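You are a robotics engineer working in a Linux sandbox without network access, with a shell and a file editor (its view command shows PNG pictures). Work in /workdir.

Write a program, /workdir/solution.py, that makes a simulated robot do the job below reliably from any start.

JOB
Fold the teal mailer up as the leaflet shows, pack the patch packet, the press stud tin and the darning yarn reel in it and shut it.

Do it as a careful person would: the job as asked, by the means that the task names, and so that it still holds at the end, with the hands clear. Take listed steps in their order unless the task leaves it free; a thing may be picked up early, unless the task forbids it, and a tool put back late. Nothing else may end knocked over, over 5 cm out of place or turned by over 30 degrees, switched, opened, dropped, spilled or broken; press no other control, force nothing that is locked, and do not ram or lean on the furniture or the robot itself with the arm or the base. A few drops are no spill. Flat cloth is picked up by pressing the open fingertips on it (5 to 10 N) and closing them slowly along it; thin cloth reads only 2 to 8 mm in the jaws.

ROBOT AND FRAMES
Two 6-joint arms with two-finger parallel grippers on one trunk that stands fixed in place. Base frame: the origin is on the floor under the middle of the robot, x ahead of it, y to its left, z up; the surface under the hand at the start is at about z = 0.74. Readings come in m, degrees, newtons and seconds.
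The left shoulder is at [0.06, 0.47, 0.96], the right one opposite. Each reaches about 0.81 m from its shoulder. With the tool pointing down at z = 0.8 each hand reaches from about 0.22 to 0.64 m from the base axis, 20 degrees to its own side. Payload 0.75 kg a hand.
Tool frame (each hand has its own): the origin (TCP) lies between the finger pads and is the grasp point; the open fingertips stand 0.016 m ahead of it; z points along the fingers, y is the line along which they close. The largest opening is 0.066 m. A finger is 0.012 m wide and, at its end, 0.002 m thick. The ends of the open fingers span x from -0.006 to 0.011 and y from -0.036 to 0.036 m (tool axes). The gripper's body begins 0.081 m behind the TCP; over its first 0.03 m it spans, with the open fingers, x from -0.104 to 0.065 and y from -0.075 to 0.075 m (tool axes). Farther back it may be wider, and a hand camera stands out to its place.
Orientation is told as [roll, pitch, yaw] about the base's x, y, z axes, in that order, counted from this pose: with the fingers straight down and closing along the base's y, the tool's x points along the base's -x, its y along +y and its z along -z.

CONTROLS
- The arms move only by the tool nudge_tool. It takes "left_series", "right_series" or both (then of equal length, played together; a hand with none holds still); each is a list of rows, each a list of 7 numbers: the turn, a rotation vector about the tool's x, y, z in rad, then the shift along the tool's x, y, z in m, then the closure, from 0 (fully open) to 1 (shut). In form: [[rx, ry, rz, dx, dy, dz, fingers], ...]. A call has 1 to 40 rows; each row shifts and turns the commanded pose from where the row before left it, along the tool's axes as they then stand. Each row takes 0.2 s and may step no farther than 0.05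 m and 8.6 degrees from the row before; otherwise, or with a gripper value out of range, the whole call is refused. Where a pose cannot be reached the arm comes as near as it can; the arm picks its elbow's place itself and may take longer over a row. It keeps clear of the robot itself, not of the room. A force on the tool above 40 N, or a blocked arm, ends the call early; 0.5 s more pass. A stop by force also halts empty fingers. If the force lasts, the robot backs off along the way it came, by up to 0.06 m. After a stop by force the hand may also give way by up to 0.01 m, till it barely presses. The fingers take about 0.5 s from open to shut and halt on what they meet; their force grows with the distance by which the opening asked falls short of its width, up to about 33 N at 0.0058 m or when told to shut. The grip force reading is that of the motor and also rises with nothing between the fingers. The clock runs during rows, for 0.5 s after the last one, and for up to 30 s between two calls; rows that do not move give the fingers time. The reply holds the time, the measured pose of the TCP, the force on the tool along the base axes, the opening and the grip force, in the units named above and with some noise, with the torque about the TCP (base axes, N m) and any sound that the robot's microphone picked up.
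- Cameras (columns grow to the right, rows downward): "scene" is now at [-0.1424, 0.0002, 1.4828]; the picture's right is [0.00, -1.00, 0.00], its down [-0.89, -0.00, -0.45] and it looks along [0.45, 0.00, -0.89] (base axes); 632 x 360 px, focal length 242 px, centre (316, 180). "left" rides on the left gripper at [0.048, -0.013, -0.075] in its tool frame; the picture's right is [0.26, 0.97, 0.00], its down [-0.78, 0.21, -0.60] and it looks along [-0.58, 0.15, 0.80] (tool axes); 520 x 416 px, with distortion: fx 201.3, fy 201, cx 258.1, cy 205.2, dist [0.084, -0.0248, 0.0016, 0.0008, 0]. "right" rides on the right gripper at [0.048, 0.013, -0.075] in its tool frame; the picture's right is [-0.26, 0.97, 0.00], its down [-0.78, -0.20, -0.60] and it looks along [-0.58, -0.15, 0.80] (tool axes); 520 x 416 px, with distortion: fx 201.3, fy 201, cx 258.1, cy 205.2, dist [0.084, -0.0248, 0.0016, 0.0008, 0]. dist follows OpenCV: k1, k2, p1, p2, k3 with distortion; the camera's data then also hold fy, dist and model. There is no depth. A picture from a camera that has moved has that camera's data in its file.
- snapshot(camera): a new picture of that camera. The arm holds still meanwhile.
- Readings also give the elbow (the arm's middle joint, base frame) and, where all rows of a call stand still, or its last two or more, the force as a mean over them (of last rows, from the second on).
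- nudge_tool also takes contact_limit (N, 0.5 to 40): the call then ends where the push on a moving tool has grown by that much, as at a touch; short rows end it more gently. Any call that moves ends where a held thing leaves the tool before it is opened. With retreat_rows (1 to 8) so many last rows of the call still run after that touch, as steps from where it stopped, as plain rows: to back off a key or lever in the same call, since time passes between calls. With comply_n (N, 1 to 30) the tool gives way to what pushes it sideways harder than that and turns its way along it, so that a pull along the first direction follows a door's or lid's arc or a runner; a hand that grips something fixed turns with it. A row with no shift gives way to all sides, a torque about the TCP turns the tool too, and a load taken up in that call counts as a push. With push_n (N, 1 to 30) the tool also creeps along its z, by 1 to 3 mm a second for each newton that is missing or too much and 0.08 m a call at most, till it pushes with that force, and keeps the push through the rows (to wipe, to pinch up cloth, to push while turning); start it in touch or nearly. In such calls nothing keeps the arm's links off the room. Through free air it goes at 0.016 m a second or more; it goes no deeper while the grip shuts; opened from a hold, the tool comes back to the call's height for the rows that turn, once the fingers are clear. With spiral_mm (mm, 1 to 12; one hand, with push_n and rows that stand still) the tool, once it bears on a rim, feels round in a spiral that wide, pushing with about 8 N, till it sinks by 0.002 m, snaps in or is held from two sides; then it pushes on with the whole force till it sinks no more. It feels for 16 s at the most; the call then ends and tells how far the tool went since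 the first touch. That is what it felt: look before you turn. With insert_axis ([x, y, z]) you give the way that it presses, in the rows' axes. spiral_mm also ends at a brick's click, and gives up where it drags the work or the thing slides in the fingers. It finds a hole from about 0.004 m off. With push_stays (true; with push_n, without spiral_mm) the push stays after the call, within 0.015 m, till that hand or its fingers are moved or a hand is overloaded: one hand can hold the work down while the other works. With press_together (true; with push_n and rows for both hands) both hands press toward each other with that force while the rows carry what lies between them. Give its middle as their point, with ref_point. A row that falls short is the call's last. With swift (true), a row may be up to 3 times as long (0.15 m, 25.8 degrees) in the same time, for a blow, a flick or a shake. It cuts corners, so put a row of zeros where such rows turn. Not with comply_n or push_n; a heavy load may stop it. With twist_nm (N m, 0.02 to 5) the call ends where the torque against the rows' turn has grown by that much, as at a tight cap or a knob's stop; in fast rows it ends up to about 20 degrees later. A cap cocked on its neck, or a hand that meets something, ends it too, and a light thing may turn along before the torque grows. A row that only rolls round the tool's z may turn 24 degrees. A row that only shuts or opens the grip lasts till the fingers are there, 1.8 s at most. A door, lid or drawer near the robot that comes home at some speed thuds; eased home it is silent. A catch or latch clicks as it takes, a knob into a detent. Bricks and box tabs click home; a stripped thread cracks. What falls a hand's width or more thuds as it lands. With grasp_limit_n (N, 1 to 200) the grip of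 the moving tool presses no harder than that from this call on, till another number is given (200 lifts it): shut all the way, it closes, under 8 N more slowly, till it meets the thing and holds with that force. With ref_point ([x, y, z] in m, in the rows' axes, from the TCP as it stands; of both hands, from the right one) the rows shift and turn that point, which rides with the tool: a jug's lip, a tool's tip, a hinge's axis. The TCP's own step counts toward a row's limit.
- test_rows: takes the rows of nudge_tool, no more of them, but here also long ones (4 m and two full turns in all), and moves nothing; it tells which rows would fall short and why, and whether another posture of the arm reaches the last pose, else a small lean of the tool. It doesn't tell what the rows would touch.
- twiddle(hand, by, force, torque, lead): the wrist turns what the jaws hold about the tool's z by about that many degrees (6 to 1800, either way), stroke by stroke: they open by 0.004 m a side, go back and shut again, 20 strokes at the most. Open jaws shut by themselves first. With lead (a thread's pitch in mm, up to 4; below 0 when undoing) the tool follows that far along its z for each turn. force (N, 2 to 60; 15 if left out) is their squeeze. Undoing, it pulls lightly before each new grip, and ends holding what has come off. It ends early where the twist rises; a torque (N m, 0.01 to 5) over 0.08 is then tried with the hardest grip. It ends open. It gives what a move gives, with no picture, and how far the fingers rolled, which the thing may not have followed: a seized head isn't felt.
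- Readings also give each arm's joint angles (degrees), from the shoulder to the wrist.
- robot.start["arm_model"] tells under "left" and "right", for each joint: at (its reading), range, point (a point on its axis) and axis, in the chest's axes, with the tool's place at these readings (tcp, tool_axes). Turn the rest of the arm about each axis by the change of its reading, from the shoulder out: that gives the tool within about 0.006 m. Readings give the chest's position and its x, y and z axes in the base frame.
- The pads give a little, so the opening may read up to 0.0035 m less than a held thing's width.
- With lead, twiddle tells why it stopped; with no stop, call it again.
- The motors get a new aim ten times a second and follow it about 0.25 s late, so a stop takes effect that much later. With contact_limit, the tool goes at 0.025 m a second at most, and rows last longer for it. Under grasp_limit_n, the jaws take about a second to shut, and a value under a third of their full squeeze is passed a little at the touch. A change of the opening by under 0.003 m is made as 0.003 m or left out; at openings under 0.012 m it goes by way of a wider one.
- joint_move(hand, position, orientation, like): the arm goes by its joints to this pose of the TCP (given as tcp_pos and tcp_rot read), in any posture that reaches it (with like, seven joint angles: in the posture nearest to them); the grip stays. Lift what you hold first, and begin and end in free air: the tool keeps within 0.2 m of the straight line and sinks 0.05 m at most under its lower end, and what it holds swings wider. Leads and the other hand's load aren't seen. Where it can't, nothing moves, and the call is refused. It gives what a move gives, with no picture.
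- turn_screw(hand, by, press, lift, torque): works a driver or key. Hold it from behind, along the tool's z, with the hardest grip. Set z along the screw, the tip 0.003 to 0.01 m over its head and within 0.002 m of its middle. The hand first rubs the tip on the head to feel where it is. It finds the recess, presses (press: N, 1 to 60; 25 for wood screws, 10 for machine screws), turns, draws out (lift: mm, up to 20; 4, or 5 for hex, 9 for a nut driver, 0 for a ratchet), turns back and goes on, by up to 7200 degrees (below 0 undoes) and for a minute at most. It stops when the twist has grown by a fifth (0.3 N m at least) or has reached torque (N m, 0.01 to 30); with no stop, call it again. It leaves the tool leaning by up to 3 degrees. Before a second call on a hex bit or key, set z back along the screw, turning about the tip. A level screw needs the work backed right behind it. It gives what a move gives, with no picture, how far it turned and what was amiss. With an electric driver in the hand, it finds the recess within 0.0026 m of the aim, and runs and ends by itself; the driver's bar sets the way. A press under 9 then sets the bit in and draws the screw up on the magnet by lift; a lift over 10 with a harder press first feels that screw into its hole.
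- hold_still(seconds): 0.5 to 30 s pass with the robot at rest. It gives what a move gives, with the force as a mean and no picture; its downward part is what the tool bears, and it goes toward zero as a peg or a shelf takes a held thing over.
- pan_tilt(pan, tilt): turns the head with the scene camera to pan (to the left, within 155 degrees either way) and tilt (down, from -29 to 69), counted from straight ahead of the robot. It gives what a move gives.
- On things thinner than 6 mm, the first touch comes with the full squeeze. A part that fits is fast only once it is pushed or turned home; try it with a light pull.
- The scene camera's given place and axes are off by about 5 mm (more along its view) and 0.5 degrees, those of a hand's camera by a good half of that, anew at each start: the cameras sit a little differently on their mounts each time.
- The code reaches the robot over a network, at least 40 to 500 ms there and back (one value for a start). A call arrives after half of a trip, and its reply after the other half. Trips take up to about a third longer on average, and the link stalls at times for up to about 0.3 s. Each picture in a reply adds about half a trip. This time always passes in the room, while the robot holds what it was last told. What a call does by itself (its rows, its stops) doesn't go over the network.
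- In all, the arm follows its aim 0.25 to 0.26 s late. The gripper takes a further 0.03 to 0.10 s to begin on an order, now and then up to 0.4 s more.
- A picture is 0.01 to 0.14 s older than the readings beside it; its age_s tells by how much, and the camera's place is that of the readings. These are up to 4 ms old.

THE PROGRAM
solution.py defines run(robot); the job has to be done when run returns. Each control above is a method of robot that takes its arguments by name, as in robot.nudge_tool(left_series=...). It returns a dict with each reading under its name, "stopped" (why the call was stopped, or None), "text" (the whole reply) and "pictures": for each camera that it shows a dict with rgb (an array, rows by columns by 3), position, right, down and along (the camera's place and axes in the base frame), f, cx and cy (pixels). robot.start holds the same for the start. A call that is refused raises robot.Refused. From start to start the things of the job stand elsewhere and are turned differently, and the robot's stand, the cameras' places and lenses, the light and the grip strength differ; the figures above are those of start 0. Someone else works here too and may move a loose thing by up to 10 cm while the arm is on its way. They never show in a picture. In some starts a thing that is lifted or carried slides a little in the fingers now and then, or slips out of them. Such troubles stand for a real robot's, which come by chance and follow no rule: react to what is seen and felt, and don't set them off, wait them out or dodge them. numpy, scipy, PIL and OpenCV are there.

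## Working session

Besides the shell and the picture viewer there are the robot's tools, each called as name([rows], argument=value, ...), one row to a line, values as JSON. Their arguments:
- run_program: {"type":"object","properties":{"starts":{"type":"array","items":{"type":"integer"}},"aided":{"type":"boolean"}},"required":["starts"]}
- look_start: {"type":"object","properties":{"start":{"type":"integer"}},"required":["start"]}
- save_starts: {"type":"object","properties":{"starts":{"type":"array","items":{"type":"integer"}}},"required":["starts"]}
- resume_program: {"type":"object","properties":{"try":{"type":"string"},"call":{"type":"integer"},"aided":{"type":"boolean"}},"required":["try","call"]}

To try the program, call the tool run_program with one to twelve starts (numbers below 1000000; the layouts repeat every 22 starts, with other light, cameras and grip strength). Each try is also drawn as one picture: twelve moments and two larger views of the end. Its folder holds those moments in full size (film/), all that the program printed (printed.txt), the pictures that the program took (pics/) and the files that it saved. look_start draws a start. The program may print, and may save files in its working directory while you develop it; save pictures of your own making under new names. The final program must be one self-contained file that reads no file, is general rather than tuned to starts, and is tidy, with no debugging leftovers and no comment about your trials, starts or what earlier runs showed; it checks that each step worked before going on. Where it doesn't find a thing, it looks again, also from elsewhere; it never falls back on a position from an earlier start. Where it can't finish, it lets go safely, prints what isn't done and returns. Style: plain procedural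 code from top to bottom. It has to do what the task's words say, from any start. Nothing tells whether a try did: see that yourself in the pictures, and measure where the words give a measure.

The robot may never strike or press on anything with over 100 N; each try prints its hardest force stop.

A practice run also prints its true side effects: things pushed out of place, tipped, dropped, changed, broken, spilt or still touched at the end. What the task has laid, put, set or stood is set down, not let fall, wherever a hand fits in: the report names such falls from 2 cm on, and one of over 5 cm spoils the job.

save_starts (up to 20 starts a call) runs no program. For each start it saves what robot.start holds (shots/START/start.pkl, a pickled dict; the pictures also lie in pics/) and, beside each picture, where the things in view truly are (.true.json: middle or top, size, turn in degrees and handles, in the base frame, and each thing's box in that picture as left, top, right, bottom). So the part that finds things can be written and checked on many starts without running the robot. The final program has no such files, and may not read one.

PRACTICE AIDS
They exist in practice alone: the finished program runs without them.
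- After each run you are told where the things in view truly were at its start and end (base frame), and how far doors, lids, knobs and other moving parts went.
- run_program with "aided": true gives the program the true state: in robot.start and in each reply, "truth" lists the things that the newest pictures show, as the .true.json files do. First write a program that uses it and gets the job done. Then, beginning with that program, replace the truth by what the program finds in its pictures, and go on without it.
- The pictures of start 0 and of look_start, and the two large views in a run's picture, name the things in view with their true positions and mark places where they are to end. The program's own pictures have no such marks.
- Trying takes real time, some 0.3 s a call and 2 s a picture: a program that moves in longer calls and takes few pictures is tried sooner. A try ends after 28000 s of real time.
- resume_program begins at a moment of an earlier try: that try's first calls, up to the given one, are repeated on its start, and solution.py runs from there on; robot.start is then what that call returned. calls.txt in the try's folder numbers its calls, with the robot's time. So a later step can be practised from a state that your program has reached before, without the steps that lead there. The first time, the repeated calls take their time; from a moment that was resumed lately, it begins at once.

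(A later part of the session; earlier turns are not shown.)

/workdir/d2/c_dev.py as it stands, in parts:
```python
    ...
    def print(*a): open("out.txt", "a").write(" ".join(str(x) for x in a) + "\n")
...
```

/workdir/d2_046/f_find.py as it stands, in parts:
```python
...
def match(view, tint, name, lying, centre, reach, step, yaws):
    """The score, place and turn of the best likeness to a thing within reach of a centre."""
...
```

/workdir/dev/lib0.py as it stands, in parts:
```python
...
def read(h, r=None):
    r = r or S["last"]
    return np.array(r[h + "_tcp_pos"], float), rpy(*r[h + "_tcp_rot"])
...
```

```bash
cd /workdir && cat d2/e_see.py d2/c_dev.py; cat mk.sh key.sh sum.sh ed.py
```

```text
# ---------------------------------------------------------------- seeing

def make_rim():
    """Points along the panels' outlines with their panel, outward direction and kind, and a map of the panels."""
    names = list(PANELS)
    labels = np.full((600, 600), -1, np.int32)
    points, outward, owner = [], [], []
    for k, name in enumerate(names):
        outline = np.array(PANELS[name][3], float)
        cv2.fillPoly(labels, [np.round(outline + 300).astype(np.int32)], k)
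        for a, b in zip(outline, np.roll(outline, -1, 0)):
            length = np.linalg.norm(b - a)
            count = int(length / 5)
            for u in (np.arange(count) + 1) / (count + 1):
                points.append([*(a + (b - a) * u), MID])
                outward.append([(b - a)[1] / length, (a - b)[0] / length, 0])
                owner.append(k)
    points, outward = np.array(points), np.array(outward)
    beyond = np.round(points + 1.2 * outward + 300).astype(int)
    neighbour = labels[beyond[:, 1], beyond[:, 0]]
    joined = lambda a, b: b >= 0 and (PANELS[names[a]][0] == names[b] or PANELS[names[b]][0] == names[a])
    return points, outward, np.array(owner), np.array([not joined(a, b) for a, b in zip(owner, neighbour)]), labels


def carried_by(name):
    return [name] + carried_by(PANELS[name][0]) if name != "base" else []


RIM, RIM_OUT, RIM_PANEL, RIM_CUT, PANEL_MAP = make_rim()
MOVED_BY = np.array([[crease in carried_by(name) for crease in CREASES] for name in PANELS])


def make_view(s, picture):
    """A picture with what is needed to place it; s is a hand or the scene camera."""
    rgb = cv2.GaussianBlur(picture["rgb"].astype(np.float32), (0, 0), 0.6)
    axes = Rotation.from_matrix(TO_TABLE @ np.column_stack([picture[k] for k in ("right", "down", "along")])).as_matrix()
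    view = dict(s=s, rgb=rgb, bright=np.percentile(rgb.max(2), 90), place=to_table(picture["position"]), axes=axes,
                f=vec(picture["f"], picture.get("fy", picture["f"])), centre=vec(picture["cx"], picture["cy"]),
                dist=vec(*picture.get("dist", (0, 0, 0, 0, 0))))
    if s != SCENE:
        p, R = pose_read(s)
        view.update(q=motor_joints(s), place=R.T @ (view["place"] - p), axes=R.T @ axes)
    return placed(view)


def placed(view):
    """The view with the camera's true place c and axes R, by the calibration."""
    s = view["s"]
    p, R = (view["place"], view["axes"]) if s == SCENE else true_pose(s, view["q"])
    c, axes = (p, R) if s == SCENE else (p + R @ view["place"], R @ view["axes"])
    return dict(view, pivot=p, c=c + axes @ S["mount"][s][:3], R=axes @ turn(S["mount"][s][3:]))


def project(view, points):
    local = (points - view["c"]) @ view["R"]
    x, y = (local[..., i] / np.maximum(local[..., 2], 1) for i in (0, 1))
    k1, k2, p1, p2, k3 = view["dist"]
    r = np.minimum(x * x + y * y, 3)
    gain = 1 + r * (k1 + r * (k2 + r * k3))
    return np.stack([x * gain + 2 * p1 * x * y + p2 * (r + 2 * x * x), y * gain + p1 * (r + 2 * y * y) + 2 * p2 * x * y], -1) * view["f"] + view["centre"]


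def colours(view, pixels):
    """The colours at a two-dimensional array of places; black outside the picture."""
    return cv2.remap(view["rgb"], pixels.astype(np.float32), None, cv2.INTER_LINEAR)


def tealness(rgb):
    return (rgb[..., 1] - rgb[..., 0]) / (rgb[..., 1] + rgb[..., 0] + 30)


def background(view, rgb):
    """Where a colour is neither the mailer's face nor the dark robot."""
    level = rgb.max(-1) / view["bright"]
    return (tealness(rgb) < 0.1) & ((level > 0.7) | ((level > 0.35) & (rgb[..., 0] > 1.3 * rgb[..., 2])))


def first_hit(c, points, placed_panels, skip):
    """How far beyond each point (below 0: before it) the ray from c first meets a panel other than its own."""
    nearest = np.full(len(points), np.inf)
    length = np.linalg.norm(points - c, axis=1)
    for k, (p0, R0) in enumerate(placed_panels):
        start, way = (c - p0) @ R0, (points - c) @ R0
        t = (MID - start[2]) / (way[:, 2] + 1e-9)
        x, y = np.clip(start[:2] + t[:, None] * way[:, :2] + 300.5, 0, 599).astype(int).T
        nearest = np.where((PANEL_MAP[y, x] == k) & (t > 0) & (skip != k), np.minimum(nearest, (t - 1) * length), nearest)
    return nearest


def outline_in(view, box):
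    """The rim points where teal should end in a view: panel, place, pixel, normal and pixels per mm of motion."""
    panels = list(frames(box).values())
    p0, R0 = (np.array([panel[i] for panel in panels])[RIM_PANEL] for i in (0, 1))
    points, out = p0 + np.einsum("nij,nj->ni", R0, RIM), np.einsum("nij,nj->ni", R0, RIM_OUT)
    ray = points - view["c"]
    distance = np.linalg.norm(ray, axis=1)
    ray /= distance[:, None]
    facing = -(ray * R0[:, :, 2]).sum(1)
    across = np.cross(np.cross(R0[:, :, 2], out), ray) * -np.sign(facing)[:, None]
    slant = np.linalg.norm(across, axis=1)
    across /= slant[:, None] + 1e-9
    points = points + MID * np.where(RIM_CUT[:, None], R0[:, :, 2] * np.sign(facing)[:, None], across)
    pixels = project(view, points)
    scale = view["f"][0] / distance
    keep = ((ray @ view["R"][:, 2] > 0.5) & (slant > 0.3) & (abs(facing) * scale > 0.06)
            & ((pixels > 4) & (pixels < vec(*view["rgb"].shape[1::-1]) - 5)).all(1))
    points, pixels, across, panel, scale = points[keep], pixels[keep], across[keep], RIM_PANEL[keep], scale[keep]
    cut_face = (RIM_CUT * -CARD * (ray * out).sum(1))[keep] * scale
    free = np.isinf(first_hit(view["c"], points + across * (1 + 2 / scale)[:, None], panels, panel))
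    keep = (first_hit(view["c"], points, panels, panel) > -4) & (free | (cut_face > 1.5))
    points, pixels, across = points[keep], pixels[keep], across[keep]
    slopes = np.stack([project(view, points + 0.1 * axis) - pixels for axis in EYE], -1) / 0.1
    along = np.einsum("nij,nj->ni", slopes, np.cross(across, points - view["c"]))
    normal = along[:, ::-1] * (-1, 1) / np.linalg.norm(along, axis=1)[:, None]
    gain = np.einsum("ni,nij->nj", normal, slopes)
    sign = np.sign((gain * across).sum(1))[:, None]
    return panel[keep], points, pixels, normal * sign, gain * sign


def teal_ends(view, pixels, normals, reach):
    """How many pixels along its normal from each pixel the nearest end of the teal is; nan where there is none."""
    if not len(pixels):
        return np.zeros(0)
    count = int(2 * reach.max()) + 5
    steps = np.arange(-count, count + 1) / 2
    rgb = colours(view, pixels[:, None] + normals[:, None] * steps[:, None])
    green = rgb[..., 1] - rgb[..., 0]
    fall = green[:, :-2] - green[:, 2:]
    before, peak, after = fall[:, 2:-4], fall[:, 3:-3], fall[:, 4:-2]
    found = (peak > 4) & (peak >= before) & (peak > after) & (tealness(rgb[:, :-8]) > 0.14) & background(view, rgb[:, 8:])
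    offsets = steps[4:-4] + 0.25 * (after - before) / np.maximum(2 * peak - before - after, 1e-3)
    offsets = np.where(found & (abs(offsets) < reach[:, None]), offsets, np.inf)
    best = offsets[np.arange(len(pixels)), abs(offsets).argmin(1)]
    return np.where(np.isinf(best), np.nan, best)


def twists(points, axes):
    """The motions, as columns of turn and shift, that one degree about each axis makes."""
    return np.radians(np.hstack([axes, np.cross(points, axes)])).T


def free_motions(point, axes=EYE):
    return np.hstack([np.vstack([0 * EYE, axes]), twists(point, axes.T)])


def box_motions(box):
    """The motions of each panel for a change of the box's place, turn and creases."""
    panels = frames(box)
    hinges = [(panels[name][0] + panels[name][1] @ vec(*PANELS[name][1], MID), panels[name][1] @ vec(*PANELS[name][2], 0)) for name in CREASES]
    motions = np.hstack([free_motions(box["p"]), twists(*map(np.array, zip(*hinges)))])
    return motions * np.hstack([np.ones((len(PANELS), 6)), MOVED_BY])[:, None]


def changed(box, x):
    return dict({name: box[name] + a for name, a in zip(CREASES, x[6:])}, p=box["p"] + x[:3], R=turn(x[3:6]) @ box["R"])


def shifted(view, x):
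    """The view with its camera moved, and turned about the fingertips or the head."""
    return dict(view, c=view["pivot"] + turn(x[3:]) @ (view["c"] - view["pivot"]) + x[:3], R=turn(x[3:]) @ view["R"])


def edge_rows(view, box, motions, cov):
    """Finds the outline in a view. motions tells how each unknown moves each panel against the camera."""
    panel, points, pixels, normals, gain = outline_in(view, box)
    J = np.einsum("ni,nik->nk", np.hstack([np.cross(points, gain), gain]), motions[panel])
    noise = np.hypot(0.25, 0.4 * np.linalg.norm(gain, axis=1))
    spread = np.sqrt(((J @ cov) * J).sum(1) + noise ** 2)
    offsets = teal_ends(view, pixels, normals, np.clip(2.5 * spread, 2, 50))
    seen = np.isfinite(offsets)
    return J[seen] / noise[seen, None], offsets[seen] / noise[seen], (spread / noise)[seen]


def robust_step(rows, J0, r0):
    """The change that fits the edge rows best, given the plain rows J0 x = r0, and its covariance."""
    J, r, spread = (np.concatenate(part) for part in zip(*rows))
    x = np.zeros(J.shape[1])
    for narrow in (1, 0.8, 0.6, 0.5):
        weight = 0.15 / (1 + ((r - J @ x) / np.maximum(narrow * spread, 1.5)) ** 2) ** 2
        cov = np.linalg.inv((J.T * weight) @ J + J0.T @ J0)
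        x = cov @ ((J.T * weight) @ r + J0.T @ r0)
    return x, cov, (abs(r - J @ x) < 2).sum()


def fit_box(views, guess, doubt, slack, holds):
    """Fits the mailer's place and creases to views. doubt: how far each may be from the guess; slack: each camera."""
    count = len(doubt)
    sigma = np.concatenate([doubt, *slack])
    x, cov = np.zeros(len(sigma)), np.diag(sigma ** 2)
    for _ in range(12):
        box = changed(guess, x[:count])
        motions = np.pad(box_motions(box), ((0, 0), (0, 0), (0, len(x) - count)))
        J0, r0, rows = [np.diag(1 / sigma)], [-x / sigma], []
        for i, view in enumerate(views):
            own, relative = slice(count + 6 * i, count + 6 * i + 6), motions.copy()
            relative[:, :, own] = -free_motions(view["pivot"])
            rows.append(edge_rows(shifted(view, x[own]), box, relative, cov))
        for (panel, point, axes), (p, R), play_in_grip in holds:
            held = on(panel, point, axes, box=box)
            motion, local = motions[list(PANELS).index(panel)], frames(box)[panel][1].T
            J0.append(np.vstack([local @ (motion[3:] + np.cross(motion[:3].T, held["p"]).T), local @ np.degrees(motion[:3])]) / play_in_grip[:, None])
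            r0.append(np.concatenate([local @ (p - held["p"]), local @ turn_of(R @ held["R"].T)]) / play_in_grip)
        step, sure, support = robust_step(rows, np.vstack(J0), np.concatenate(r0))
        x, cov = x + step, 0.5 * cov + 0.5 * sure
    return changed(guess, x[:count]), np.sqrt(np.diag(sure))[:count], support


def fit_cameras(views, guess):
    """Fits the errors of both arms and of the cameras' mounts, and the flat blank's place, to views of that blank."""
    sigma = np.concatenate([(6, 6, 0.2, 0.03, 0.03, 2), (3, 3, 4.5, 0.3, 0.3, 0.3)]
                           + [(1.7, 1.7, 3, 0.2, 0.2, 0.2, 1.2, 0.6, 0.6, 3, 1.5, 2, 3, 3, 1.2, 0.2, 0.2, 0.01)] * 2)
    first = {SCENE: 6, LEFT: 12, RIGHT: 30}
    x, cov = np.zeros(len(sigma)), np.diag(sigma ** 2)
    for _ in range(18):
        for s, i in first.items():
            S["mount"][s] = x[i:i + 6]
            if s != SCENE:
                S["arm"][s] = x[i + 6:i + 18]
        box, rows = dict(guess, p=guess["p"] + x[:3], R=turn(x[3:6]) @ guess["R"]), []
        for view in map(placed, views):
            s, motions = view["s"], np.zeros((6, len(x)))
            own = [free_motions(view["c"], view["R"])]
            if s != SCENE:
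                own += [twists(*chain(s, view["q"] + S["arm"][s][:6])[2:]), free_motions(shoulder(s))]
            motions[:, :6] = free_motions(box["p"])
            motions[:, first[s]:first[s] + 6 * len(own)] = -np.hstack(own)
            rows.append(edge_rows(view, box, np.broadcast_to(motions, (len(PANELS), 6, len(x))), cov))
        step, sure, support = robust_step(rows, np.diag(1 / sigma), -x / sigma)
        x, cov = x + step, 0.55 * cov + 0.45 * sure
    return box, [(abs(r) < 2).mean() if len(r) > 20 else 0 for _, r, _ in rows]

import pickle, sys
np.set_printoptions(precision=1, suppress=True, linewidth=200)
DRY = "dry" in globals()
if not DRY:
    def print(*a): open("out.txt", "a").write(" ".join(str(x) for x in a) + "\n")
    def dev_check(tracks, shapes): pass
RES = []; LOG = []; HIST = {}
KEEP = ("command", "joints", "aim", "heading", "trim", "hold", "box", "arm", "mount", "droop", "things", "doubt", "widths", "fresh", "gauge", "truebox", "trueitems", "step")
def dev_after():
    if DRY: return
    RES.append({s: (S["joints"][s].copy(), motor_joints(s), S["heading"][s].copy(), S["trim"][s].copy(), S["aim"][s]["push"], s in S["hold"], S["reply"]["t"]) for s in S["joints"]})
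    for l in S["reply"]["text"].split("\n"):
        if l and not l.startswith(("t:", "left_", "right_", "chest", "head pan", "left joints", "right joints", "stops so far")): print("   >>", l)
def mark(name):
    if DRY: print("==", name, round(S["reply"]["t"])); return
    S["nsnap_at"] = S.get("nsnap", -1); HIST[name] = pickle.dumps({k: S[k] for k in KEEP if k in S}); pickle.dump(HIST, open("state.pkl", "wb")); pickle.dump(LOG + [dict(tag="end", count=S.get("nsnap", -1) + 1)], open("log.pkl", "wb")); pickle.dump(RES, open("res.pkl", "wb"))
    print("== MARK", name, "t", S["reply"]["t"])
def resume(robot):
    import glob
    best = None
    for run in FROM:
        d = min(glob.glob("/workdir/runs/" + run + "*"), key=len); H = pickle.load(open(d + "/state.pkl", "rb"))
        for name, t in dict(re.findall(r"MARK (\S+) t (\S+)", open(d + "/out.txt").read())).items():
            st = pickle.loads(H[name]); off = abs(float(t) - robot.start["t"]) + sum(np.linalg.norm(fk(s, st["joints"][s])[0] - pose_read(s)[0]) for s in HAND) / 20
            if best is None or off < best[0]: best = (off, name, H, run)
    _, name, H, run = best; HIST.update(H); S.update(pickle.loads(H[name])); print("resumed", run, name, round(best[0], 1))
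    return {"both": "cal"}.get(name, name)
TRUE = {"front wall": ("front", (0, -82.75)), "back wall": ("back", (0, 82.9)), "lid": ("lid", (0, 164.1)), "tuck flap": ("tuck", (0, 242))}
for _s in HAND:
    for _a, _b, _c in (("front ear", "front ear", (113.6, -81.6)), ("back ear", "back ear", (113.6, 81.6)), ("outer wall", "outer", (122.4, 0)), ("wall top", "top", (154.8, 0)), ("inner wall", "inner", (186.5, 0)), ("lid wing", "wing", (103.4, 165))):
        TRUE[side(_s, _a)] = (side(_s, _b), (_s * _c[0], _c[1]))
def true_box(truth, box):
    T = {t["name"].replace("teal mailer ", ""): t for t in truth}; box = dict(box); pts = []
    for k, (name, c) in TRUE.items():
        if k in T: box[name] = T[k]["now"]; pts.append((name, vec(*c, MID), to_table(T[k]["centre"])))
    if "teal mailer" in T: pts.append(("base", vec(0, 0, MID), to_table(T["teal mailer"]["centre"])))
    if len(pts) < 3: return box
    free = [k for k in ("back", "front") if k not in T and k + " wall" not in T and any(n in (("lid", "tuck", "left wing", "right wing") if k == "back" else ("left front ear", "right front ear")) for n, _, _ in pts)]
    B = np.array([p for _, _, p in pts])
    def res(x):
        F = frames(dict(box, p=x[:3], R=turn(x[3:6]), **dict(zip(free, x[6:])))); A = np.array([F[n][0] + F[n][1] @ c for n, c, _ in pts])
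        return np.r_[(A - B).ravel(), (x[3:6] - turn_of(box["R"])) * 0.02, (x[6:] - [box[k] for k in free]) * 0.02]
    x = least_squares(res, np.r_[box["p"], turn_of(box["R"]), [box[k] for k in free]], loss="soft_l1", f_scale=0.5).x
    return dict(box, p=x[:3], R=turn(x[3:6]), seen=[n for n, _, _ in pts] + free, **dict(zip(free, x[6:])))
def short(n): return n.replace("left ", "L").replace("right ", "R").replace("front ear", "fe").replace("back ear", "be")
def dev_dry(): return DRY
def dev_note(*a):
    if not DRY: print("   .", *a)
def where():
    import inspect
    f = [f for f in inspect.stack() if not f.function.startswith("dev_") and f.function not in ("where", "look", "snap")]
    return f[0].function + ("<" + f[1].function if f[0].function in ("pinch", "square_up") else "")
SNAPS = []
def dev_snap(s, r):
    S["nsnap"] = S.get("nsnap", -1) + 1; SNAPS.append(dict(s=s, n=S["nsnap"], reply={k: v for k, v in S["reply"].items() if k not in ("pictures", "arm_model", "truth")}))
    if "truth" in r: dev_truth(r["truth"])
def dev_truth(truth):
    box = true_box(truth, S.get("truebox") or flat_box(0, 350)); S["seen"] = S.get("seen", set()) | set(box.pop("seen", [])); S["truebox"] = box
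    for t in truth:
        if t["name"] in SIZE:
            p = to_table(t["centre"]); old = S.setdefault("trueitems", {}).get(t["name"]); S["trueitems"][t["name"]] = (p, t["yaw"], t["tilt"])
            if old is None or np.linalg.norm(old[0] - p) > 3: print("   ITEM", t["name"], gauged(dict(p=p, R=EYE))["p"], t["yaw"], t["tilt"], "t", S["reply"]["t"])
def gauged(box):
    p, R = S.get("gauge", (np.zeros(3), EYE)); return dict(box, p=p + R @ box["p"], R=R @ box["R"])
def dev_calibrated(support):
    LOG.append(dict(tag="cal", snaps=SNAPS[:], box=S["box"], arm=dict(S["arm"]), mount=dict(S["mount"]))); SNAPS.clear()
    print("cal support", np.array(support).round(2) * 100)
    if "truebox" in S:
        t = S["truebox"]; R = rz(yaw_of(S["box"]) - yaw_of(t)); S["gauge"] = ((S["box"]["p"] - R @ t["p"]) * (1, 1, 0), R)
        S["fault"] = next((list(f) for k, f in FAULTS.items() if np.linalg.norm(t["p"][:2] - k) < 2.5), [])
        print("   true", t["p"], round(yaw_of(t), 1), "gauge", S["box"]["p"] - t["p"], round(yaw_of(S["box"]) - yaw_of(t), 2))
def shape_text(box, seen=None):
    plain = lambda k: abs(box[k]) < 1.5 or (S["doubt"][k] <= 0.5 and abs(S["box"][k]) > 50 and abs(box[k] - S["box"][k]) < 4)
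    return "p %s r %s " % (box["p"], turn_of(box["R"])) + " ".join("%s=%.0f%s" % (short(k), box[k], "" if seen is None or k in seen else "?") for k in CREASES if not plain(k))
def hold_text(box):
    out = ""
    for s, hold in S["hold"].items():
        p0, R0 = frames(box)[hold[0]]; p, R = tip_pose(s)
        out += " | %s dp %s dr %s err %s F %s" % (HAND[s][0].upper(), (R0.T @ (p - p0) - hold[1]).round(), turn_of(R0.T @ R @ hold[2].T).round(), (p - S["aim"][s]["p"]).round(), (TO_TABLE @ S["reply"][HAND[s] + "_ft_force"]).round())
    return out
def dev_before(box, doubt, holds): S["before"] = dict(guess=box, doubt=[*doubt, *(S["doubt"][k] for k in CREASES)], holds=holds, prior=S["box"])
def dev_looked(views, sigma, support):
    box = S["box"]; e = dict(S["before"], tag=where(), snaps=SNAPS[-len(views):], box=box, arm=dict(S["arm"]), mount=dict(S["mount"]), hold=dict(S["hold"]), sigma=sigma); SNAPS.clear(); seen = S.pop("seen", set())
    if "truth" in S["robot"].start:
        t = e["true"] = gauged(S["truebox"]); e["seen"] = seen
        print("#%d" % len(LOG), e["tag"], "t%d" % S["reply"]["t"], shape_text(t, seen), "ERR", box["p"] - t["p"], turn_of(box["R"] @ t["R"].T), " ".join("%s%+.0f" % (short(k), box[k] - t[k]) for k in CREASES if abs(box[k] - t[k]) > 3 and k in seen), "n", support)
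    else: print("#%d" % len(LOG), e["tag"], "t%d" % S["reply"]["t"], "EST", shape_text(box), "n", support, "cover %.2f" % cover(views[0], box))
    LOG.append(e)
def dev_peek(*cams):
    if DRY or "truth" not in S["robot"].start: return
    for s in (SCENE, *cams): snap(s)
    t = gauged(S["truebox"]); seen = S.pop("seen", set())
    print("#%d" % len(LOG), "(" + where() + ")", "t%d" % S["reply"]["t"], shape_text(t, seen), hold_text(t))
    LOG.append(dict(tag=where(), snaps=SNAPS[-1 - len(cams):], true=t, seen=seen, box=S["box"], arm=dict(S["arm"]), mount=dict(S["mount"]), hold=dict(S["hold"]))); SNAPS.clear()
def dev_tray_view(name):
    s = PACKER[name]; move({s: [dict(parked(s), p=vec(50 * s, 330, 170), gap=66), {}]}); find_in(snap(s), name, vec(10 * s, 380, 0), (150, 130)); move({s: [parked(s)]})

MARKS = "cal walls lbe lfe rbe rfe rwall lwall packet tin reel creased wings tuck shut".split()
def dev_skip(i):
    if i == 0 and S["robot"].start["t"] > 1:
        name = resume(S["robot"]); S["first"] = globals().get("FIRST", S.get("step")) if name == "trouble" else MARKS.index(name) + 1
        if name == "trouble": draw_back(); look_afresh(STEPS[S["first"]][3])
    S["step"] = i
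    return i < S.get("first", 0)
def dev_attempt(*step):
    try: return attempt(*step)
    except Exception:
        import traceback; print(traceback.format_exc()); mark("crash"); return False
FAULTS = {}
def dev_fault(tag):
    """dev: opens a hand at a chosen moment, to try the recovery"""
    if DRY or "fault" not in S or not S["fault"] or S["fault"][0][0] != tag: return
    _, s, *rows = S["fault"].pop(0); print("   FAULT", tag, s); keep = S["aim"][s]["gap"]; w = S["widths"].pop(s)
    play({s: [dict(S["aim"][s], gap=min(w + 14, 66))] * 6}); move({s: [backed(S["aim"][s], 25 if s not in S["hold"] else 45)]}); play({s: [dict(S["aim"][s], gap=keep)] * 8}); S["widths"][s] = w; check_grips()
def dev_over(tag, s, way):
    if not DRY and S.get("fault") and S["fault"][0][0] == tag: move({s: way}); dev_fault(tag)
def dev_layout(n):
    import json, glob
    T = json.load(open(glob.glob('/workdir/shots/%d/pics/*scene*.true.json' % n)[0])); T = T if isinstance(T, list) else [x for x in T.values() if isinstance(x, list)][0]
    return tuple(float(v) for v in to_table([t for t in T if t["name"] == "teal mailer"][0]["centre"])[:2].round(1))
# sh mk.sh [mark RUN...] -> solution.py (dev build); prints the call numbers to resume from
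cat d2/a_base.py d2/b_move.py d2/c_dev.py d2/e_see.py d2/f_find.py d2/g_look.py d2/h_steps.py d2/z_run.py > solution.py
if [ -n "$1" ]; then m=$1; shift; echo "FROM = '$*'.split()" >> solution.py; for r in $*; do echo $r $(sh call.sh $r $m); done; fi
true
# sh key.sh RUN : one block of key figures per start
for d in $(ls -d runs/$1 2>/dev/null || ls -d runs/$1*); do python3 - $d <<'PY'
import sys,re
t=open(sys.argv[1]+'/out.txt').read(); L=t.split('\n'); o=[]
g=lambda l,k:(re.search(r'\b'+k+r'=(-?\d+)',l) or [0,'0'])[1]
for l in L:
    l=re.sub(r' +',' ',l)
    if l.startswith('== MARK'): o.append('['+l.split()[2]+']' if l.split()[2]!='shut' else '[shut t%s]'%l.split()[4])
    elif 'Trouble' in l or 'NOT DONE' in l or 'Traceback' in l or 'stopped in' in l or 'REFUSED' in l or 'thud' in l or 'FAULT' in l or 'Not done' in l or 'out of reach' in l: o.append('\n  !!'+l.strip()[:110]+'\n ')
    elif '(fold_back_wall)' in l: o.append('b%s/%s'%(g(l,'back'),g(l,'lid')))
    elif '(roll_wall)' in l and 'gap' in o[-1]: o.append('b%s t%s/%s'%(g(l,'back'),g(l,'Rtop'),g(l,'Ltop')))
    elif re.match(r'#\d+ hold_front',l): o.append('b%s/%s'%(g(l,'back'),g(l,'lid')))
    elif re.match(r'#\d+ (squeeze_wings|crease_tuck|press_lid|\(tuck_in\))',l): o.append('w%s,%s l%s t%s'%(g(l,'Lwing'),g(l,'Rwing'),g(l,'lid'),g(l,'tuck')) if 'wings' in l else 'l%s t%s'%(g(l,'lid'),g(l,'tuck')))
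    elif re.match(r' \. (gap|click|flips)',l): o.append(l[3:].replace(' ',':'))
    elif l.startswith(' . ear'): o.append('e'+l.split()[2])
    elif l.startswith(' . onward'): o.append('slide')
    elif l.startswith(' . tips'): o[-1]+='.'
    elif l.startswith(' . in tray'): o.append('in'+l.split()[-1])
print(sys.argv[1][5:],' '.join(o))
PY
done
# sh sum.sh RUN [from-mark] [width] : compact log of all starts of a run
for d in $(ls -d runs/$1 2>/dev/null || ls -d runs/$1*); do echo "--- $d"; awk -v m="MARK $2 " 'BEGIN{on=(m=="MARK  ")} on{print} index($0,m){on=1}' $d/out.txt | grep -v -e '^cal support' -e ' \. find' -e 'stops so far' -e 'ITEM.*t [0-9]\.' | sed 's/\[ */[/g; s/\. / /g; s/\.\]/]/g; s/-0\([] ]\)/0\1/g; s/  */ /g' | cut -c1-${3:-200}; done
def sub(f, a, b, n=1):
    f = '/workdir/d2/' + f; t = open(f).read(); assert t.count(a) >= 1, (f, a); assert n == 0 or t.count(a) == 1, ("ambiguous", f, a); open(f, 'w').write(t.replace(a, b))
def func(f, name, text):
    import re
    f = '/workdir/d2/' + f; t = open(f).read(); m = re.search(r'^def %s\(.*?(?=^\S|\Z)' % name, t, re.S | re.M); assert m, name
    tail = re.search(r'\n*$', m[0])[0]; open(f, 'w').write(t[:m.start()] + text.strip('\n') + tail + t[m.end():])
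```

```bash
cd /workdir && ls -d runs/047* && sh sum.sh 047_start3 rfe 230 | head -70; cat lv.py | head -40
```

```text
runs/047_start1
runs/047_start10
runs/047_start11
runs/047_start12
runs/047_start15
runs/047_start16
runs/047_start18
runs/047_start19
runs/047_start3
runs/047_start8
--- runs/047_start3
#40 hold_front t379 p [-0.2 375.8 1.5] r [-1.7 0 -0.7] front=88 back=81 lid=12? Lfe=94 Rfe=92 Lbe=90 Rbe=95 ERR [0.2 1.6 -1.4] [1.3 0.1 0 ] n 231
#41 (stand_back_wall) t384 p [0.2 374.5 1.3] r [-1.3 0 -0.9] front=89 back=90 lid=12 Lfe=94 Rfe=92 Lbe=90 Rbe=95 | L dp [0 3 1] dr [-1 0 0] err [-1 -2 -2] F [-4 -3 4]
#42 stand_back_wall t388 p [0 374.3 1.1] r [-0.9 0.1 -0.8] front=89 back=84 lid=12 Lfe=94 Rfe=92 Lbe=90 Rbe=95? ERR [0.2 1.4 -1 ] [0.5 0.1 0.1] n 241
#43 (roll_wall) t401 p [-1.7 376.5 0.1] r [0 0 0] front=89 back=83 lid=12? Lfe=94 Rfe=92 Lbe=90 Rbe=89 Router=88 Rtop=84 Rinner=71 | L dp [0 2 1] dr [-1 1 0] err [-1 1 -2] F [-6 -5 5]
 gap 8.5 8.5
#44 (roll_wall) t407 p [3.1 373.4 0.6] r [0.2 0.3 -2.2] front=89 back=83 lid=12? Lfe=94 Rfe=90 Lbe=90 Rbe=90 Router=90 Rtop=71 Rinner=109 | L dp [0 2 2] dr [-1 -1 0] err [2 -1 -1] F [-3 -2 2]
#45 roll_wall t411 p [3.3 374.4 0.7] r [0 -0.2 -1.9] front=89 back=82 lid=12 Lfe=94 Rfe=89 Lbe=90 Rbe=88 Router=51 Rtop=45 Rinner=62 ERR [-0.6 0.7 -0.7] [0 0.2 0.2] Rfe+6 Rbe+7 Rtop-9 n 284
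Trouble: the right wall does not stay rolled
#46 (attempt) t411 p [3.3 374.4 0.8] r [-0.1 -0.2 -1.9] front=89 back=82 lid=12 Lfe=94 Rfe=89 Lbe=90 Rbe=88? Router=51 Rtop=45 Rinner=62 | L dp [0 1 1] dr [-1 -1 0] err [2 0 -1] F [-2 -2 2]
== MARK trouble t 411.5
#47 look_afresh t422 p [2.9 374.5 0.2] r [-0.1 0 -1.8] front=89 back=82 lid=12 Lfe=94 Rfe=89 Lbe=90 Rbe=88? Router=51 Rtop=45? Rinner=62 ERR [-0.1 0.9 -0.2] [0 0.1 0.2] Rfe+6 n 249
#48 look_afresh t422 p [2.9 374.5 0.2] r [-0.1 0 -1.8] front=89 back=82 lid=12 Lfe=94 Rfe=89 Lbe=90 Rbe=88? Router=51 Rtop=45? Rinner=62 ERR [-0.1 0.8 -0.2] [0.1 0.2 0.3] Rfe+6 n 254
#49 look_afresh t422 p [2.9 374.6 0 ] r [0 0 -1.8] front=89 back=82 lid=12 Lfe=94 Rfe=89 Lbe=90 Rbe=88? Router=51 Rtop=45? Rinner=62 ERR [-0.1 0.8 0.1] [0 0.2 0.3] Rfe+6 n 283
#50 hold_front t428 p [1.9 377.5 1.3] r [-0.2 -0.4 -0.4] front=89 back=82 lid=12 Lfe=94 Rfe=89 Lbe=90 Rbe=88? Router=51 Rtop=45? Rinner=62 ERR [-0.2 1.6 -1.1] [0.2 0.4 0.4] Rfe+6 n 237
#51 (stand_back_wall) t435 p [3 377.7 0.8] r [-0.3 -0.2 -1.4] front=90 back=91 lid=12 Lfe=94 Rfe=89 Lbe=90 Rbe=88? Router=51 Rtop=45 Rinner=62 | L dp [0 1 1] dr [-1 -1 0] err [2 1 0] F [-3 -4 5]
#52 stand_back_wall t439 p [2.7 378.6 0.8] r [0 -0.3 -0.9] front=89 back=84 lid=12 Lfe=94 Rfe=89 Lbe=90 Rbe=88? Router=51? Rtop=45 Rinner=62? ERR [-0.1 1.5 -0.8] [0 0.3 0.4] Rfe+6 Rtop+5 n 239
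 >> stopped in row 33 (right hand): the force on the tool passed its limit at 40 N (the readings are from after the stop); the commanded pose is now the measured one
Trouble: a move was cut short
#53 (attempt) t448 p [-4.3 386.4 0.2] r [-0.1 -0.1 2.8] front=89 back=83 lid=12 Lfe=94 Rfe=92 Lbe=90 Rbe=88? Router=89 Rtop=45 Rinner=62 | L dp [1 1 1] dr [-2 2 0] err [-1 8 -1] F [0 2 2]
== MARK trouble t 448.1
#54 look_afresh t458 p [-2.3 385.4 0.4] r [-0.2 0 1.3] front=89 back=82 lid=12 Lfe=94 Rfe=92 Lbe=90 Rbe=88? Router=51 Rtop=45? Rinner=62 ERR [-0.2 1.1 -0.2] [0.3 0.2 0.2] n 343
#55 look_afresh t458 p [-2.4 385.3 0.4] r [-0.3 0 1.3] front=89 back=82 lid=12 Lfe=94 Rfe=92 Lbe=90? Rbe=88? Router=51 Rtop=45? Rinner=62 ERR [-0.1 1.2 -0.2] [0.4 0.2 0.1] n 351
#56 look_afresh t458 p [-2.4 385.3 0.4] r [-0.3 0 1.3] front=89 back=82 lid=12 Lfe=94 Rfe=92 Lbe=90? Rbe=88? Router=51 Rtop=45? Rinner=62 ERR [-0.2 1.2 -0.2] [0.4 0.2 0.2] n 353
#57 hold_front t466 p [-0.6 381.7 2 ] r [-1.1 -0.3 0 ] front=88 back=81 lid=12 Lfe=94 Rfe=92 Lbe=90? Rbe=88? Router=51 Rtop=45? Rinner=62 ERR [-0.3 2.4 -1.8] [0.9 0.4 0.5] n 234
#58 (stand_back_wall) t472 p [-0.5 379.3 1.1] r [-0.7 0 -0.4] front=89 back=87 lid=12 Lfe=94 Rfe=92 Lbe=90? Rbe=88? Router=51 Rtop=45 Rinner=62 | L dp [0 3 1] dr [-1 0 0] err [-1 2 1] F [-1 -1 4]
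#59 stand_back_wall t476 p [-0.7 378.9 0.6] r [-0.4 -0.1 -0.5] front=89 back=84 lid=12 Lfe=94 Rfe=92 Lbe=90? Rbe=88? Router=51? Rtop=45 Rinner=62 ERR [-0.1 1.6 -0.6] [0.5 0.4 0.3] Rtop+5 n 237
 >> stopped in row 33 (right hand): the force on the tool passed its limit at 40 N (the readings are from after the stop); the commanded pose is now the measured one
Trouble: a move was cut short
#60 (attempt) t485 p [-8.1 386 0.1] r [0 0 3.6] front=89 back=82 lid=12 Lfe=94 Rfe=92 Lbe=90? Rbe=88? Router=83 Rtop=45 Rinner=62 | L dp [1 1 1] dr [-3 2 0] err [-4 6 -1] F [1 2 1]
== MARK trouble t 485.6
#61 look_afresh t496 p [-6.4 385.1 0.4] r [-0.3 0 1.8] front=89 back=82 lid=12 Lfe=94 Rfe=92 Lbe=90? Rbe=88? Router=51 Rtop=45? Rinner=62 ERR [0.2 0.6 -0.2] [0.4 0.1 0.1] n 345
#62 look_afresh t496 p [-6.4 385.1 0.4] r [-0.3 0 1.8] front=89 back=82 lid=12 Lfe=94 Rfe=92 Lbe=90? Rbe=88? Router=51 Rtop=45? Rinner=62 ERR [0 0.6 -0.2] [0.3 0.2 0.1] n 345
#63 look_afresh t496 p [-6.4 385.1 0.4] r [-0.3 0 1.8] front=89 back=82 lid=12 Lfe=94 Rfe=92 Lbe=90? Rbe=88? Router=51 Rtop=45? Rinner=62 ERR [0 0.6 -0.2] [0.3 0.2 0.1] Rinner-3 n 344
#64 hold_front t503 p [-1.6 381.3 1.4] r [-0.5 -0.2 0.7] front=89 back=81 lid=12 Lfe=94 Rfe=92 Lbe=90? Rbe=88? Router=51 Rtop=45? Rinner=62 ERR [-0.2 1.3 -1.2] [0.4 0.4 0.3] n 241
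#65 (stand_back_wall) t510 p [1.3 379.8 1.4] r [-0.7 -0.4 0 ] front=89 back=89 lid=12 Lfe=94 Rfe=92 Lbe=90? Rbe=88? Router=51 Rtop=45 Rinner=62 | L dp [0 1 1] dr [-1 0 0] err [1 3 1] F [-5 -5 5]
#66 stand_back_wall t514 p [1.6 380.1 1.5] r [-0.6 -0.3 0.2] front=89 back=84 lid=12 Lfe=94 Rfe=92 Lbe=90? Rbe=88? Router=51? Rtop=45 Rinner=62 ERR [-0.5 2.1 -1.4] [0.5 0.5 0.4] Rtop+6 n 237
 >> stopped in row 33 (right hand): the force on the tool passed its limit at 40 N (the readings are from after the stop); the commanded pose is now the measured one
Trouble: a move was cut short
#67 (attempt) t523 p [-2.5 385.4 0.4] r [-0.4 -0.1 1.9] front=89 back=84 lid=12 Lfe=93 Rfe=92 Lbe=90? Rbe=88? Router=82 Rtop=52 Rinner=73 | L dp [0 2 1] dr [-2 1 0] err [-1 7 0] F [-1 -2 0]
== MARK trouble t 523.0
Not done: roll and lock the right wall; roll and lock the left wall; pack the patch packet; pack the press stud tin; pack the darning yarn reel; crease the lid's wings; fold in the lid's wings; crease the tuck flap; shut the lid
# python3 lv.py RUN idx... [c=cols] [s=scale] [o: overlay estimate] [t: overlay truth] -> v/a.png ; idx may be f3 for a film frame
import sys
exec(open('/workdir/d2/vt.py').read())
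a=sys.argv[1:]; L=load(a[0]); cols=3; sc=1.0; ov=None; ims=[]
for x in a[1:]:
    if x.startswith('c='): cols=int(x[2:])
    elif x.startswith('s='): sc=float(x[2:])
    elif x in 'ot': ov={'o':'box','t':'true'}[x]
for x in a[1:]:
    if x[0]=='f': ims.append(cv2.resize(cv2.imread(sorted(glob.glob(rundir(a[0])+'/film/*'))[int(x[1:])]),(520,416)))
    if not x[0].isdigit(): continue
    i,_,j=x.partition('.'); e=L[int(i)]
    for k,v in enumerate(views_of(a[0],e,L)):
        if j and str(k) not in j: continue
        ims.append(plain(v,e['box'],e.get(ov) if ov else None,"%s %s"%(i,e['tag'])))
sheet(ims,cols,sc)
```

```bash
cd /workdir && python3 lv.py 047_start3 52 53 60 67 c=2 s=1.3; grep -n "stopped in row 33" -B3 -A22 runs/047_start3/calls.txt | head -60
```

```text
(no output)
```

View /workdir/v/a.png

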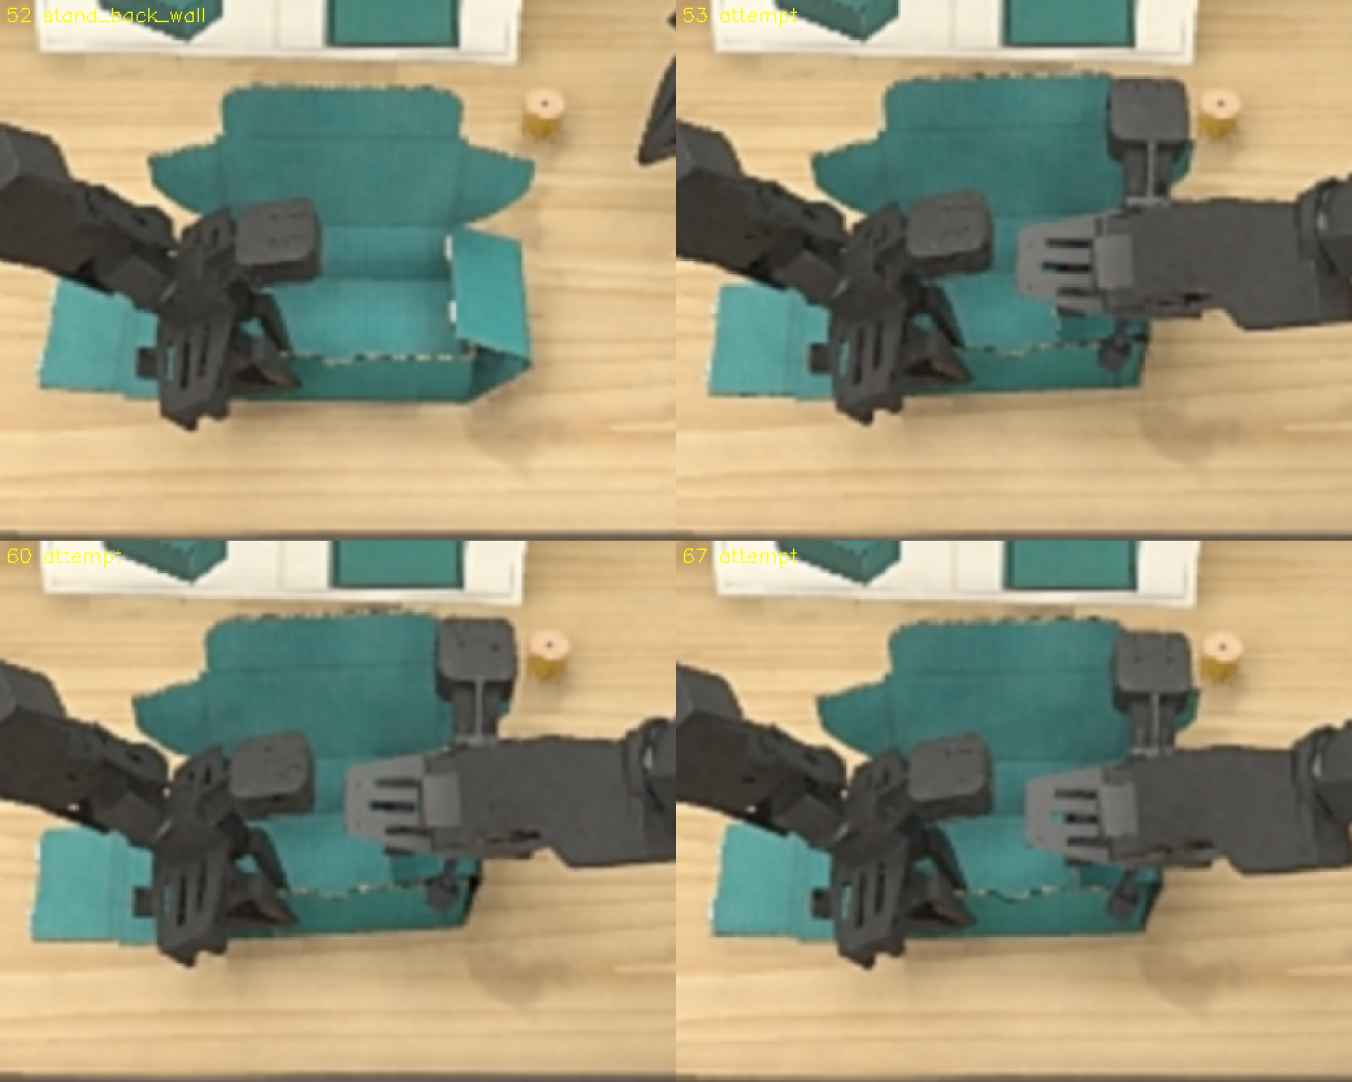

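```bash
cd /workdir && for d in runs/045* runs/046* runs/047*; do python3 - $d <<'PY'
import sys,re
t=open(sys.argv[1]+'/out.txt').read(); o=[]
g=lambda l,k:(re.search(r'\b'+k+r'=(-?\d+)',l) or [0,'0'])[1]
e=lambda l,k:(re.search(r'ERR.*\b'+k+r'([+-]\d+)',l) or [0,''])[1]
for l in t.split('\n'):
    if re.match(r'#\d+ \(fold_back_wall',l): o.append('over%s/%s'%(g(l,'back'),g(l,'lid')))
    if re.match(r'#\d+ fold_back_wall',l): o.append('f%s%s/%s'%(g(l,'back'),e(l,'back'),g(l,'lid')))
    if re.match(r'#\d+ hold_front',l): o.append('h%s'%g(l,'back'))
    if re.match(r'#\d+ stand_back',l): o.append('S%s'%g(l,'back'))
    if re.match(r'#\d+ \(roll_wall',l): o.append('r%s:%s/%s'%(g(l,'back'),g(l,'Rtop'),g(l,'Ltop')))
print(sys.argv[1][5:],' '.join(o))
PY
done
```

```text
045_start0 over148/9 f85/-2 f87/-2 h87 h83 h83 h85 h85 r85:95/0 r86:77/0 h88 r88:0/0 r88:0/0 h90
045_start13 over148/9 f88/-5 f88/-5 h88 h85 h84 h85 h85 r85:95/0 r87:80/0 h88 r88:91/0 r89:91/0 h89
045_start14 over148/9 f88+3/-3 f87/-3 h87 h85 h84 h85 h84 r85:94/0 r85:72/0 h85 h85 h85
045_start17 over148/10 f86/-4 f88/-4 h87 h86 h85 h84 h84 r84:91/0 r85:80/0 h88 r88:91/0 r89:91/0 h89
045_start2 over148/8 f86/-3 f88/-3 h88 h86 h84 h85 h85 r86:97/0 r86:72/0 h88 r88:0/0 r89:0/0 h90
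045_start4 over148/8 f86/-3 f88/-3 h87 h85 h84 h85 h84 r84:93/0 r85:74/0 h88 r88:90/0 r88:90/0 h89
045_start7 over148/8 f85/-3 f88/-3 h87 h85 h84 h85 h85 r85:95/0 r88:80/0 h88 r88:91/0 r88:94/0 h89
045_start9 over149/7 f84+3/-2 f88/-2 h87 h84 h84 h85 h85 r86:96/0 r86:70/0 h86 r86:70/0 r86:77/0 h88 r88:0/0 r88:0/0 h89
046_start14 over148/7 f88/-3 f88/-3 h87 h84 h84 h83 h83 h82 h84 h83 S89 r87:98/0 r87:71/0 h88 r88:0/0 r88:0/0 h89
046_start2 over148/9 f86/-3 f88/-3 h86 h84 h83 h85 h85 S88 r87:98/0 r87:76/0 h88 r88:91/0 r88:92/0 h88 r88:92/88 r88:92/88 h88 r88:92/88 r88:92/88 h88 r88:92/88 r88:92/88
046_start20 over149/7 f88/-5 f89/-5 h88 h84 h83 h86 h85 S89 r88:99/0 r87:74/0 h88 r88:0/0 r88:0/0 h89
046_start21 over149/8 f83+5/-2 f88/-2 h88 h84 h84 h86 h85 S89 r87:98/0 r87:80/0 h88 r88:95/0 r88:95/0 h89
046_start4 over147/8 f85/-2 f87/-2 h87 h84 h84 h85 h85 S88 r86:98/0 r86:72/0 h88 r88:95/0 r88:95/0 h89
046_start5 over148/8 f86/-4 f88/-4 h88 h85 h84 h86 h85 h84 S88 r86:98/0 r86:79/0 h88 r88:93/0 r89:93/0 h90
046_start7 over148/10 f85/-2 f87/-2 h87 h84 h83 h85 h85 S89 r87:98/0 r88:80/0 h88 r88:95/0 r88:95/0 h89
046_start9 over150/7 f87/-4 f89/-4 h88 h86 h85 h85 h85 S90 r88:99/0 r88:72/0 h88 r88:90/0 r88:90/0 h90
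047_start1 over149/8 f84/-3 f88/-3 h88 h85 h84 h85 h85 S88 r87:98/0 r87:74/0 h88 r88:93/0 r88:94/0 h89
047_start10 over148/10 f87/-3 f88/-3 h87 h84 h77 h75 h75
047_start11 over148/8 f86/-4 f88/-4 h88 h85 h85 h85 h85 S88 r87:98/0 r87:73/0 h88 r88:90/0 r89:90/0 h89 h90
047_start12 over148/8 f88/-5 f88/-5 h86 h85 h84 h86 h86 S88 r86:98/0 r86:78/0 h88 r88:92/0 r88:92/0 h90
047_start15 over148/8 f85+3/-3 f88/-3 h87 h86 h84 h84 h84 S88 r86:99/0 r86:80/0 h88 r88:94/0 r89:94/0 h90
047_start16 over148/7 f87/-4 f88/-4 h87 h86 h85 h84 h84 S88 r87:98/0 r86:73/0 h88 r88:0/0 r89:0/0 h90
047_start18 over148/8 f89/-5 f88/-5 h87 h84 h84 h85 h84 S88 r87:99/0 r87:76/0 h88 r88:94/0 r88:95/0 h89
047_start19 over148/11 f88/-5 f87/-5 h87 h84 h84 h86 h85 S88 r86:98/0 r88:80/0 h88 r88:94/0 r88:94/0 h89
047_start3 over138/29 f82/11 f83+10/11 h82 h81 h80 h79 h82 h81 S84 r83:84/0 r83:71/0 h82 S84 h81 S84 h81 S84
047_start8 over145/10 over148/7 f85/-3 f88/-3 h87 h84 h84 h84 h84 S88 r86:98/0 r87:81/0 h88 r88:91/0 r88:91/0 h89
```

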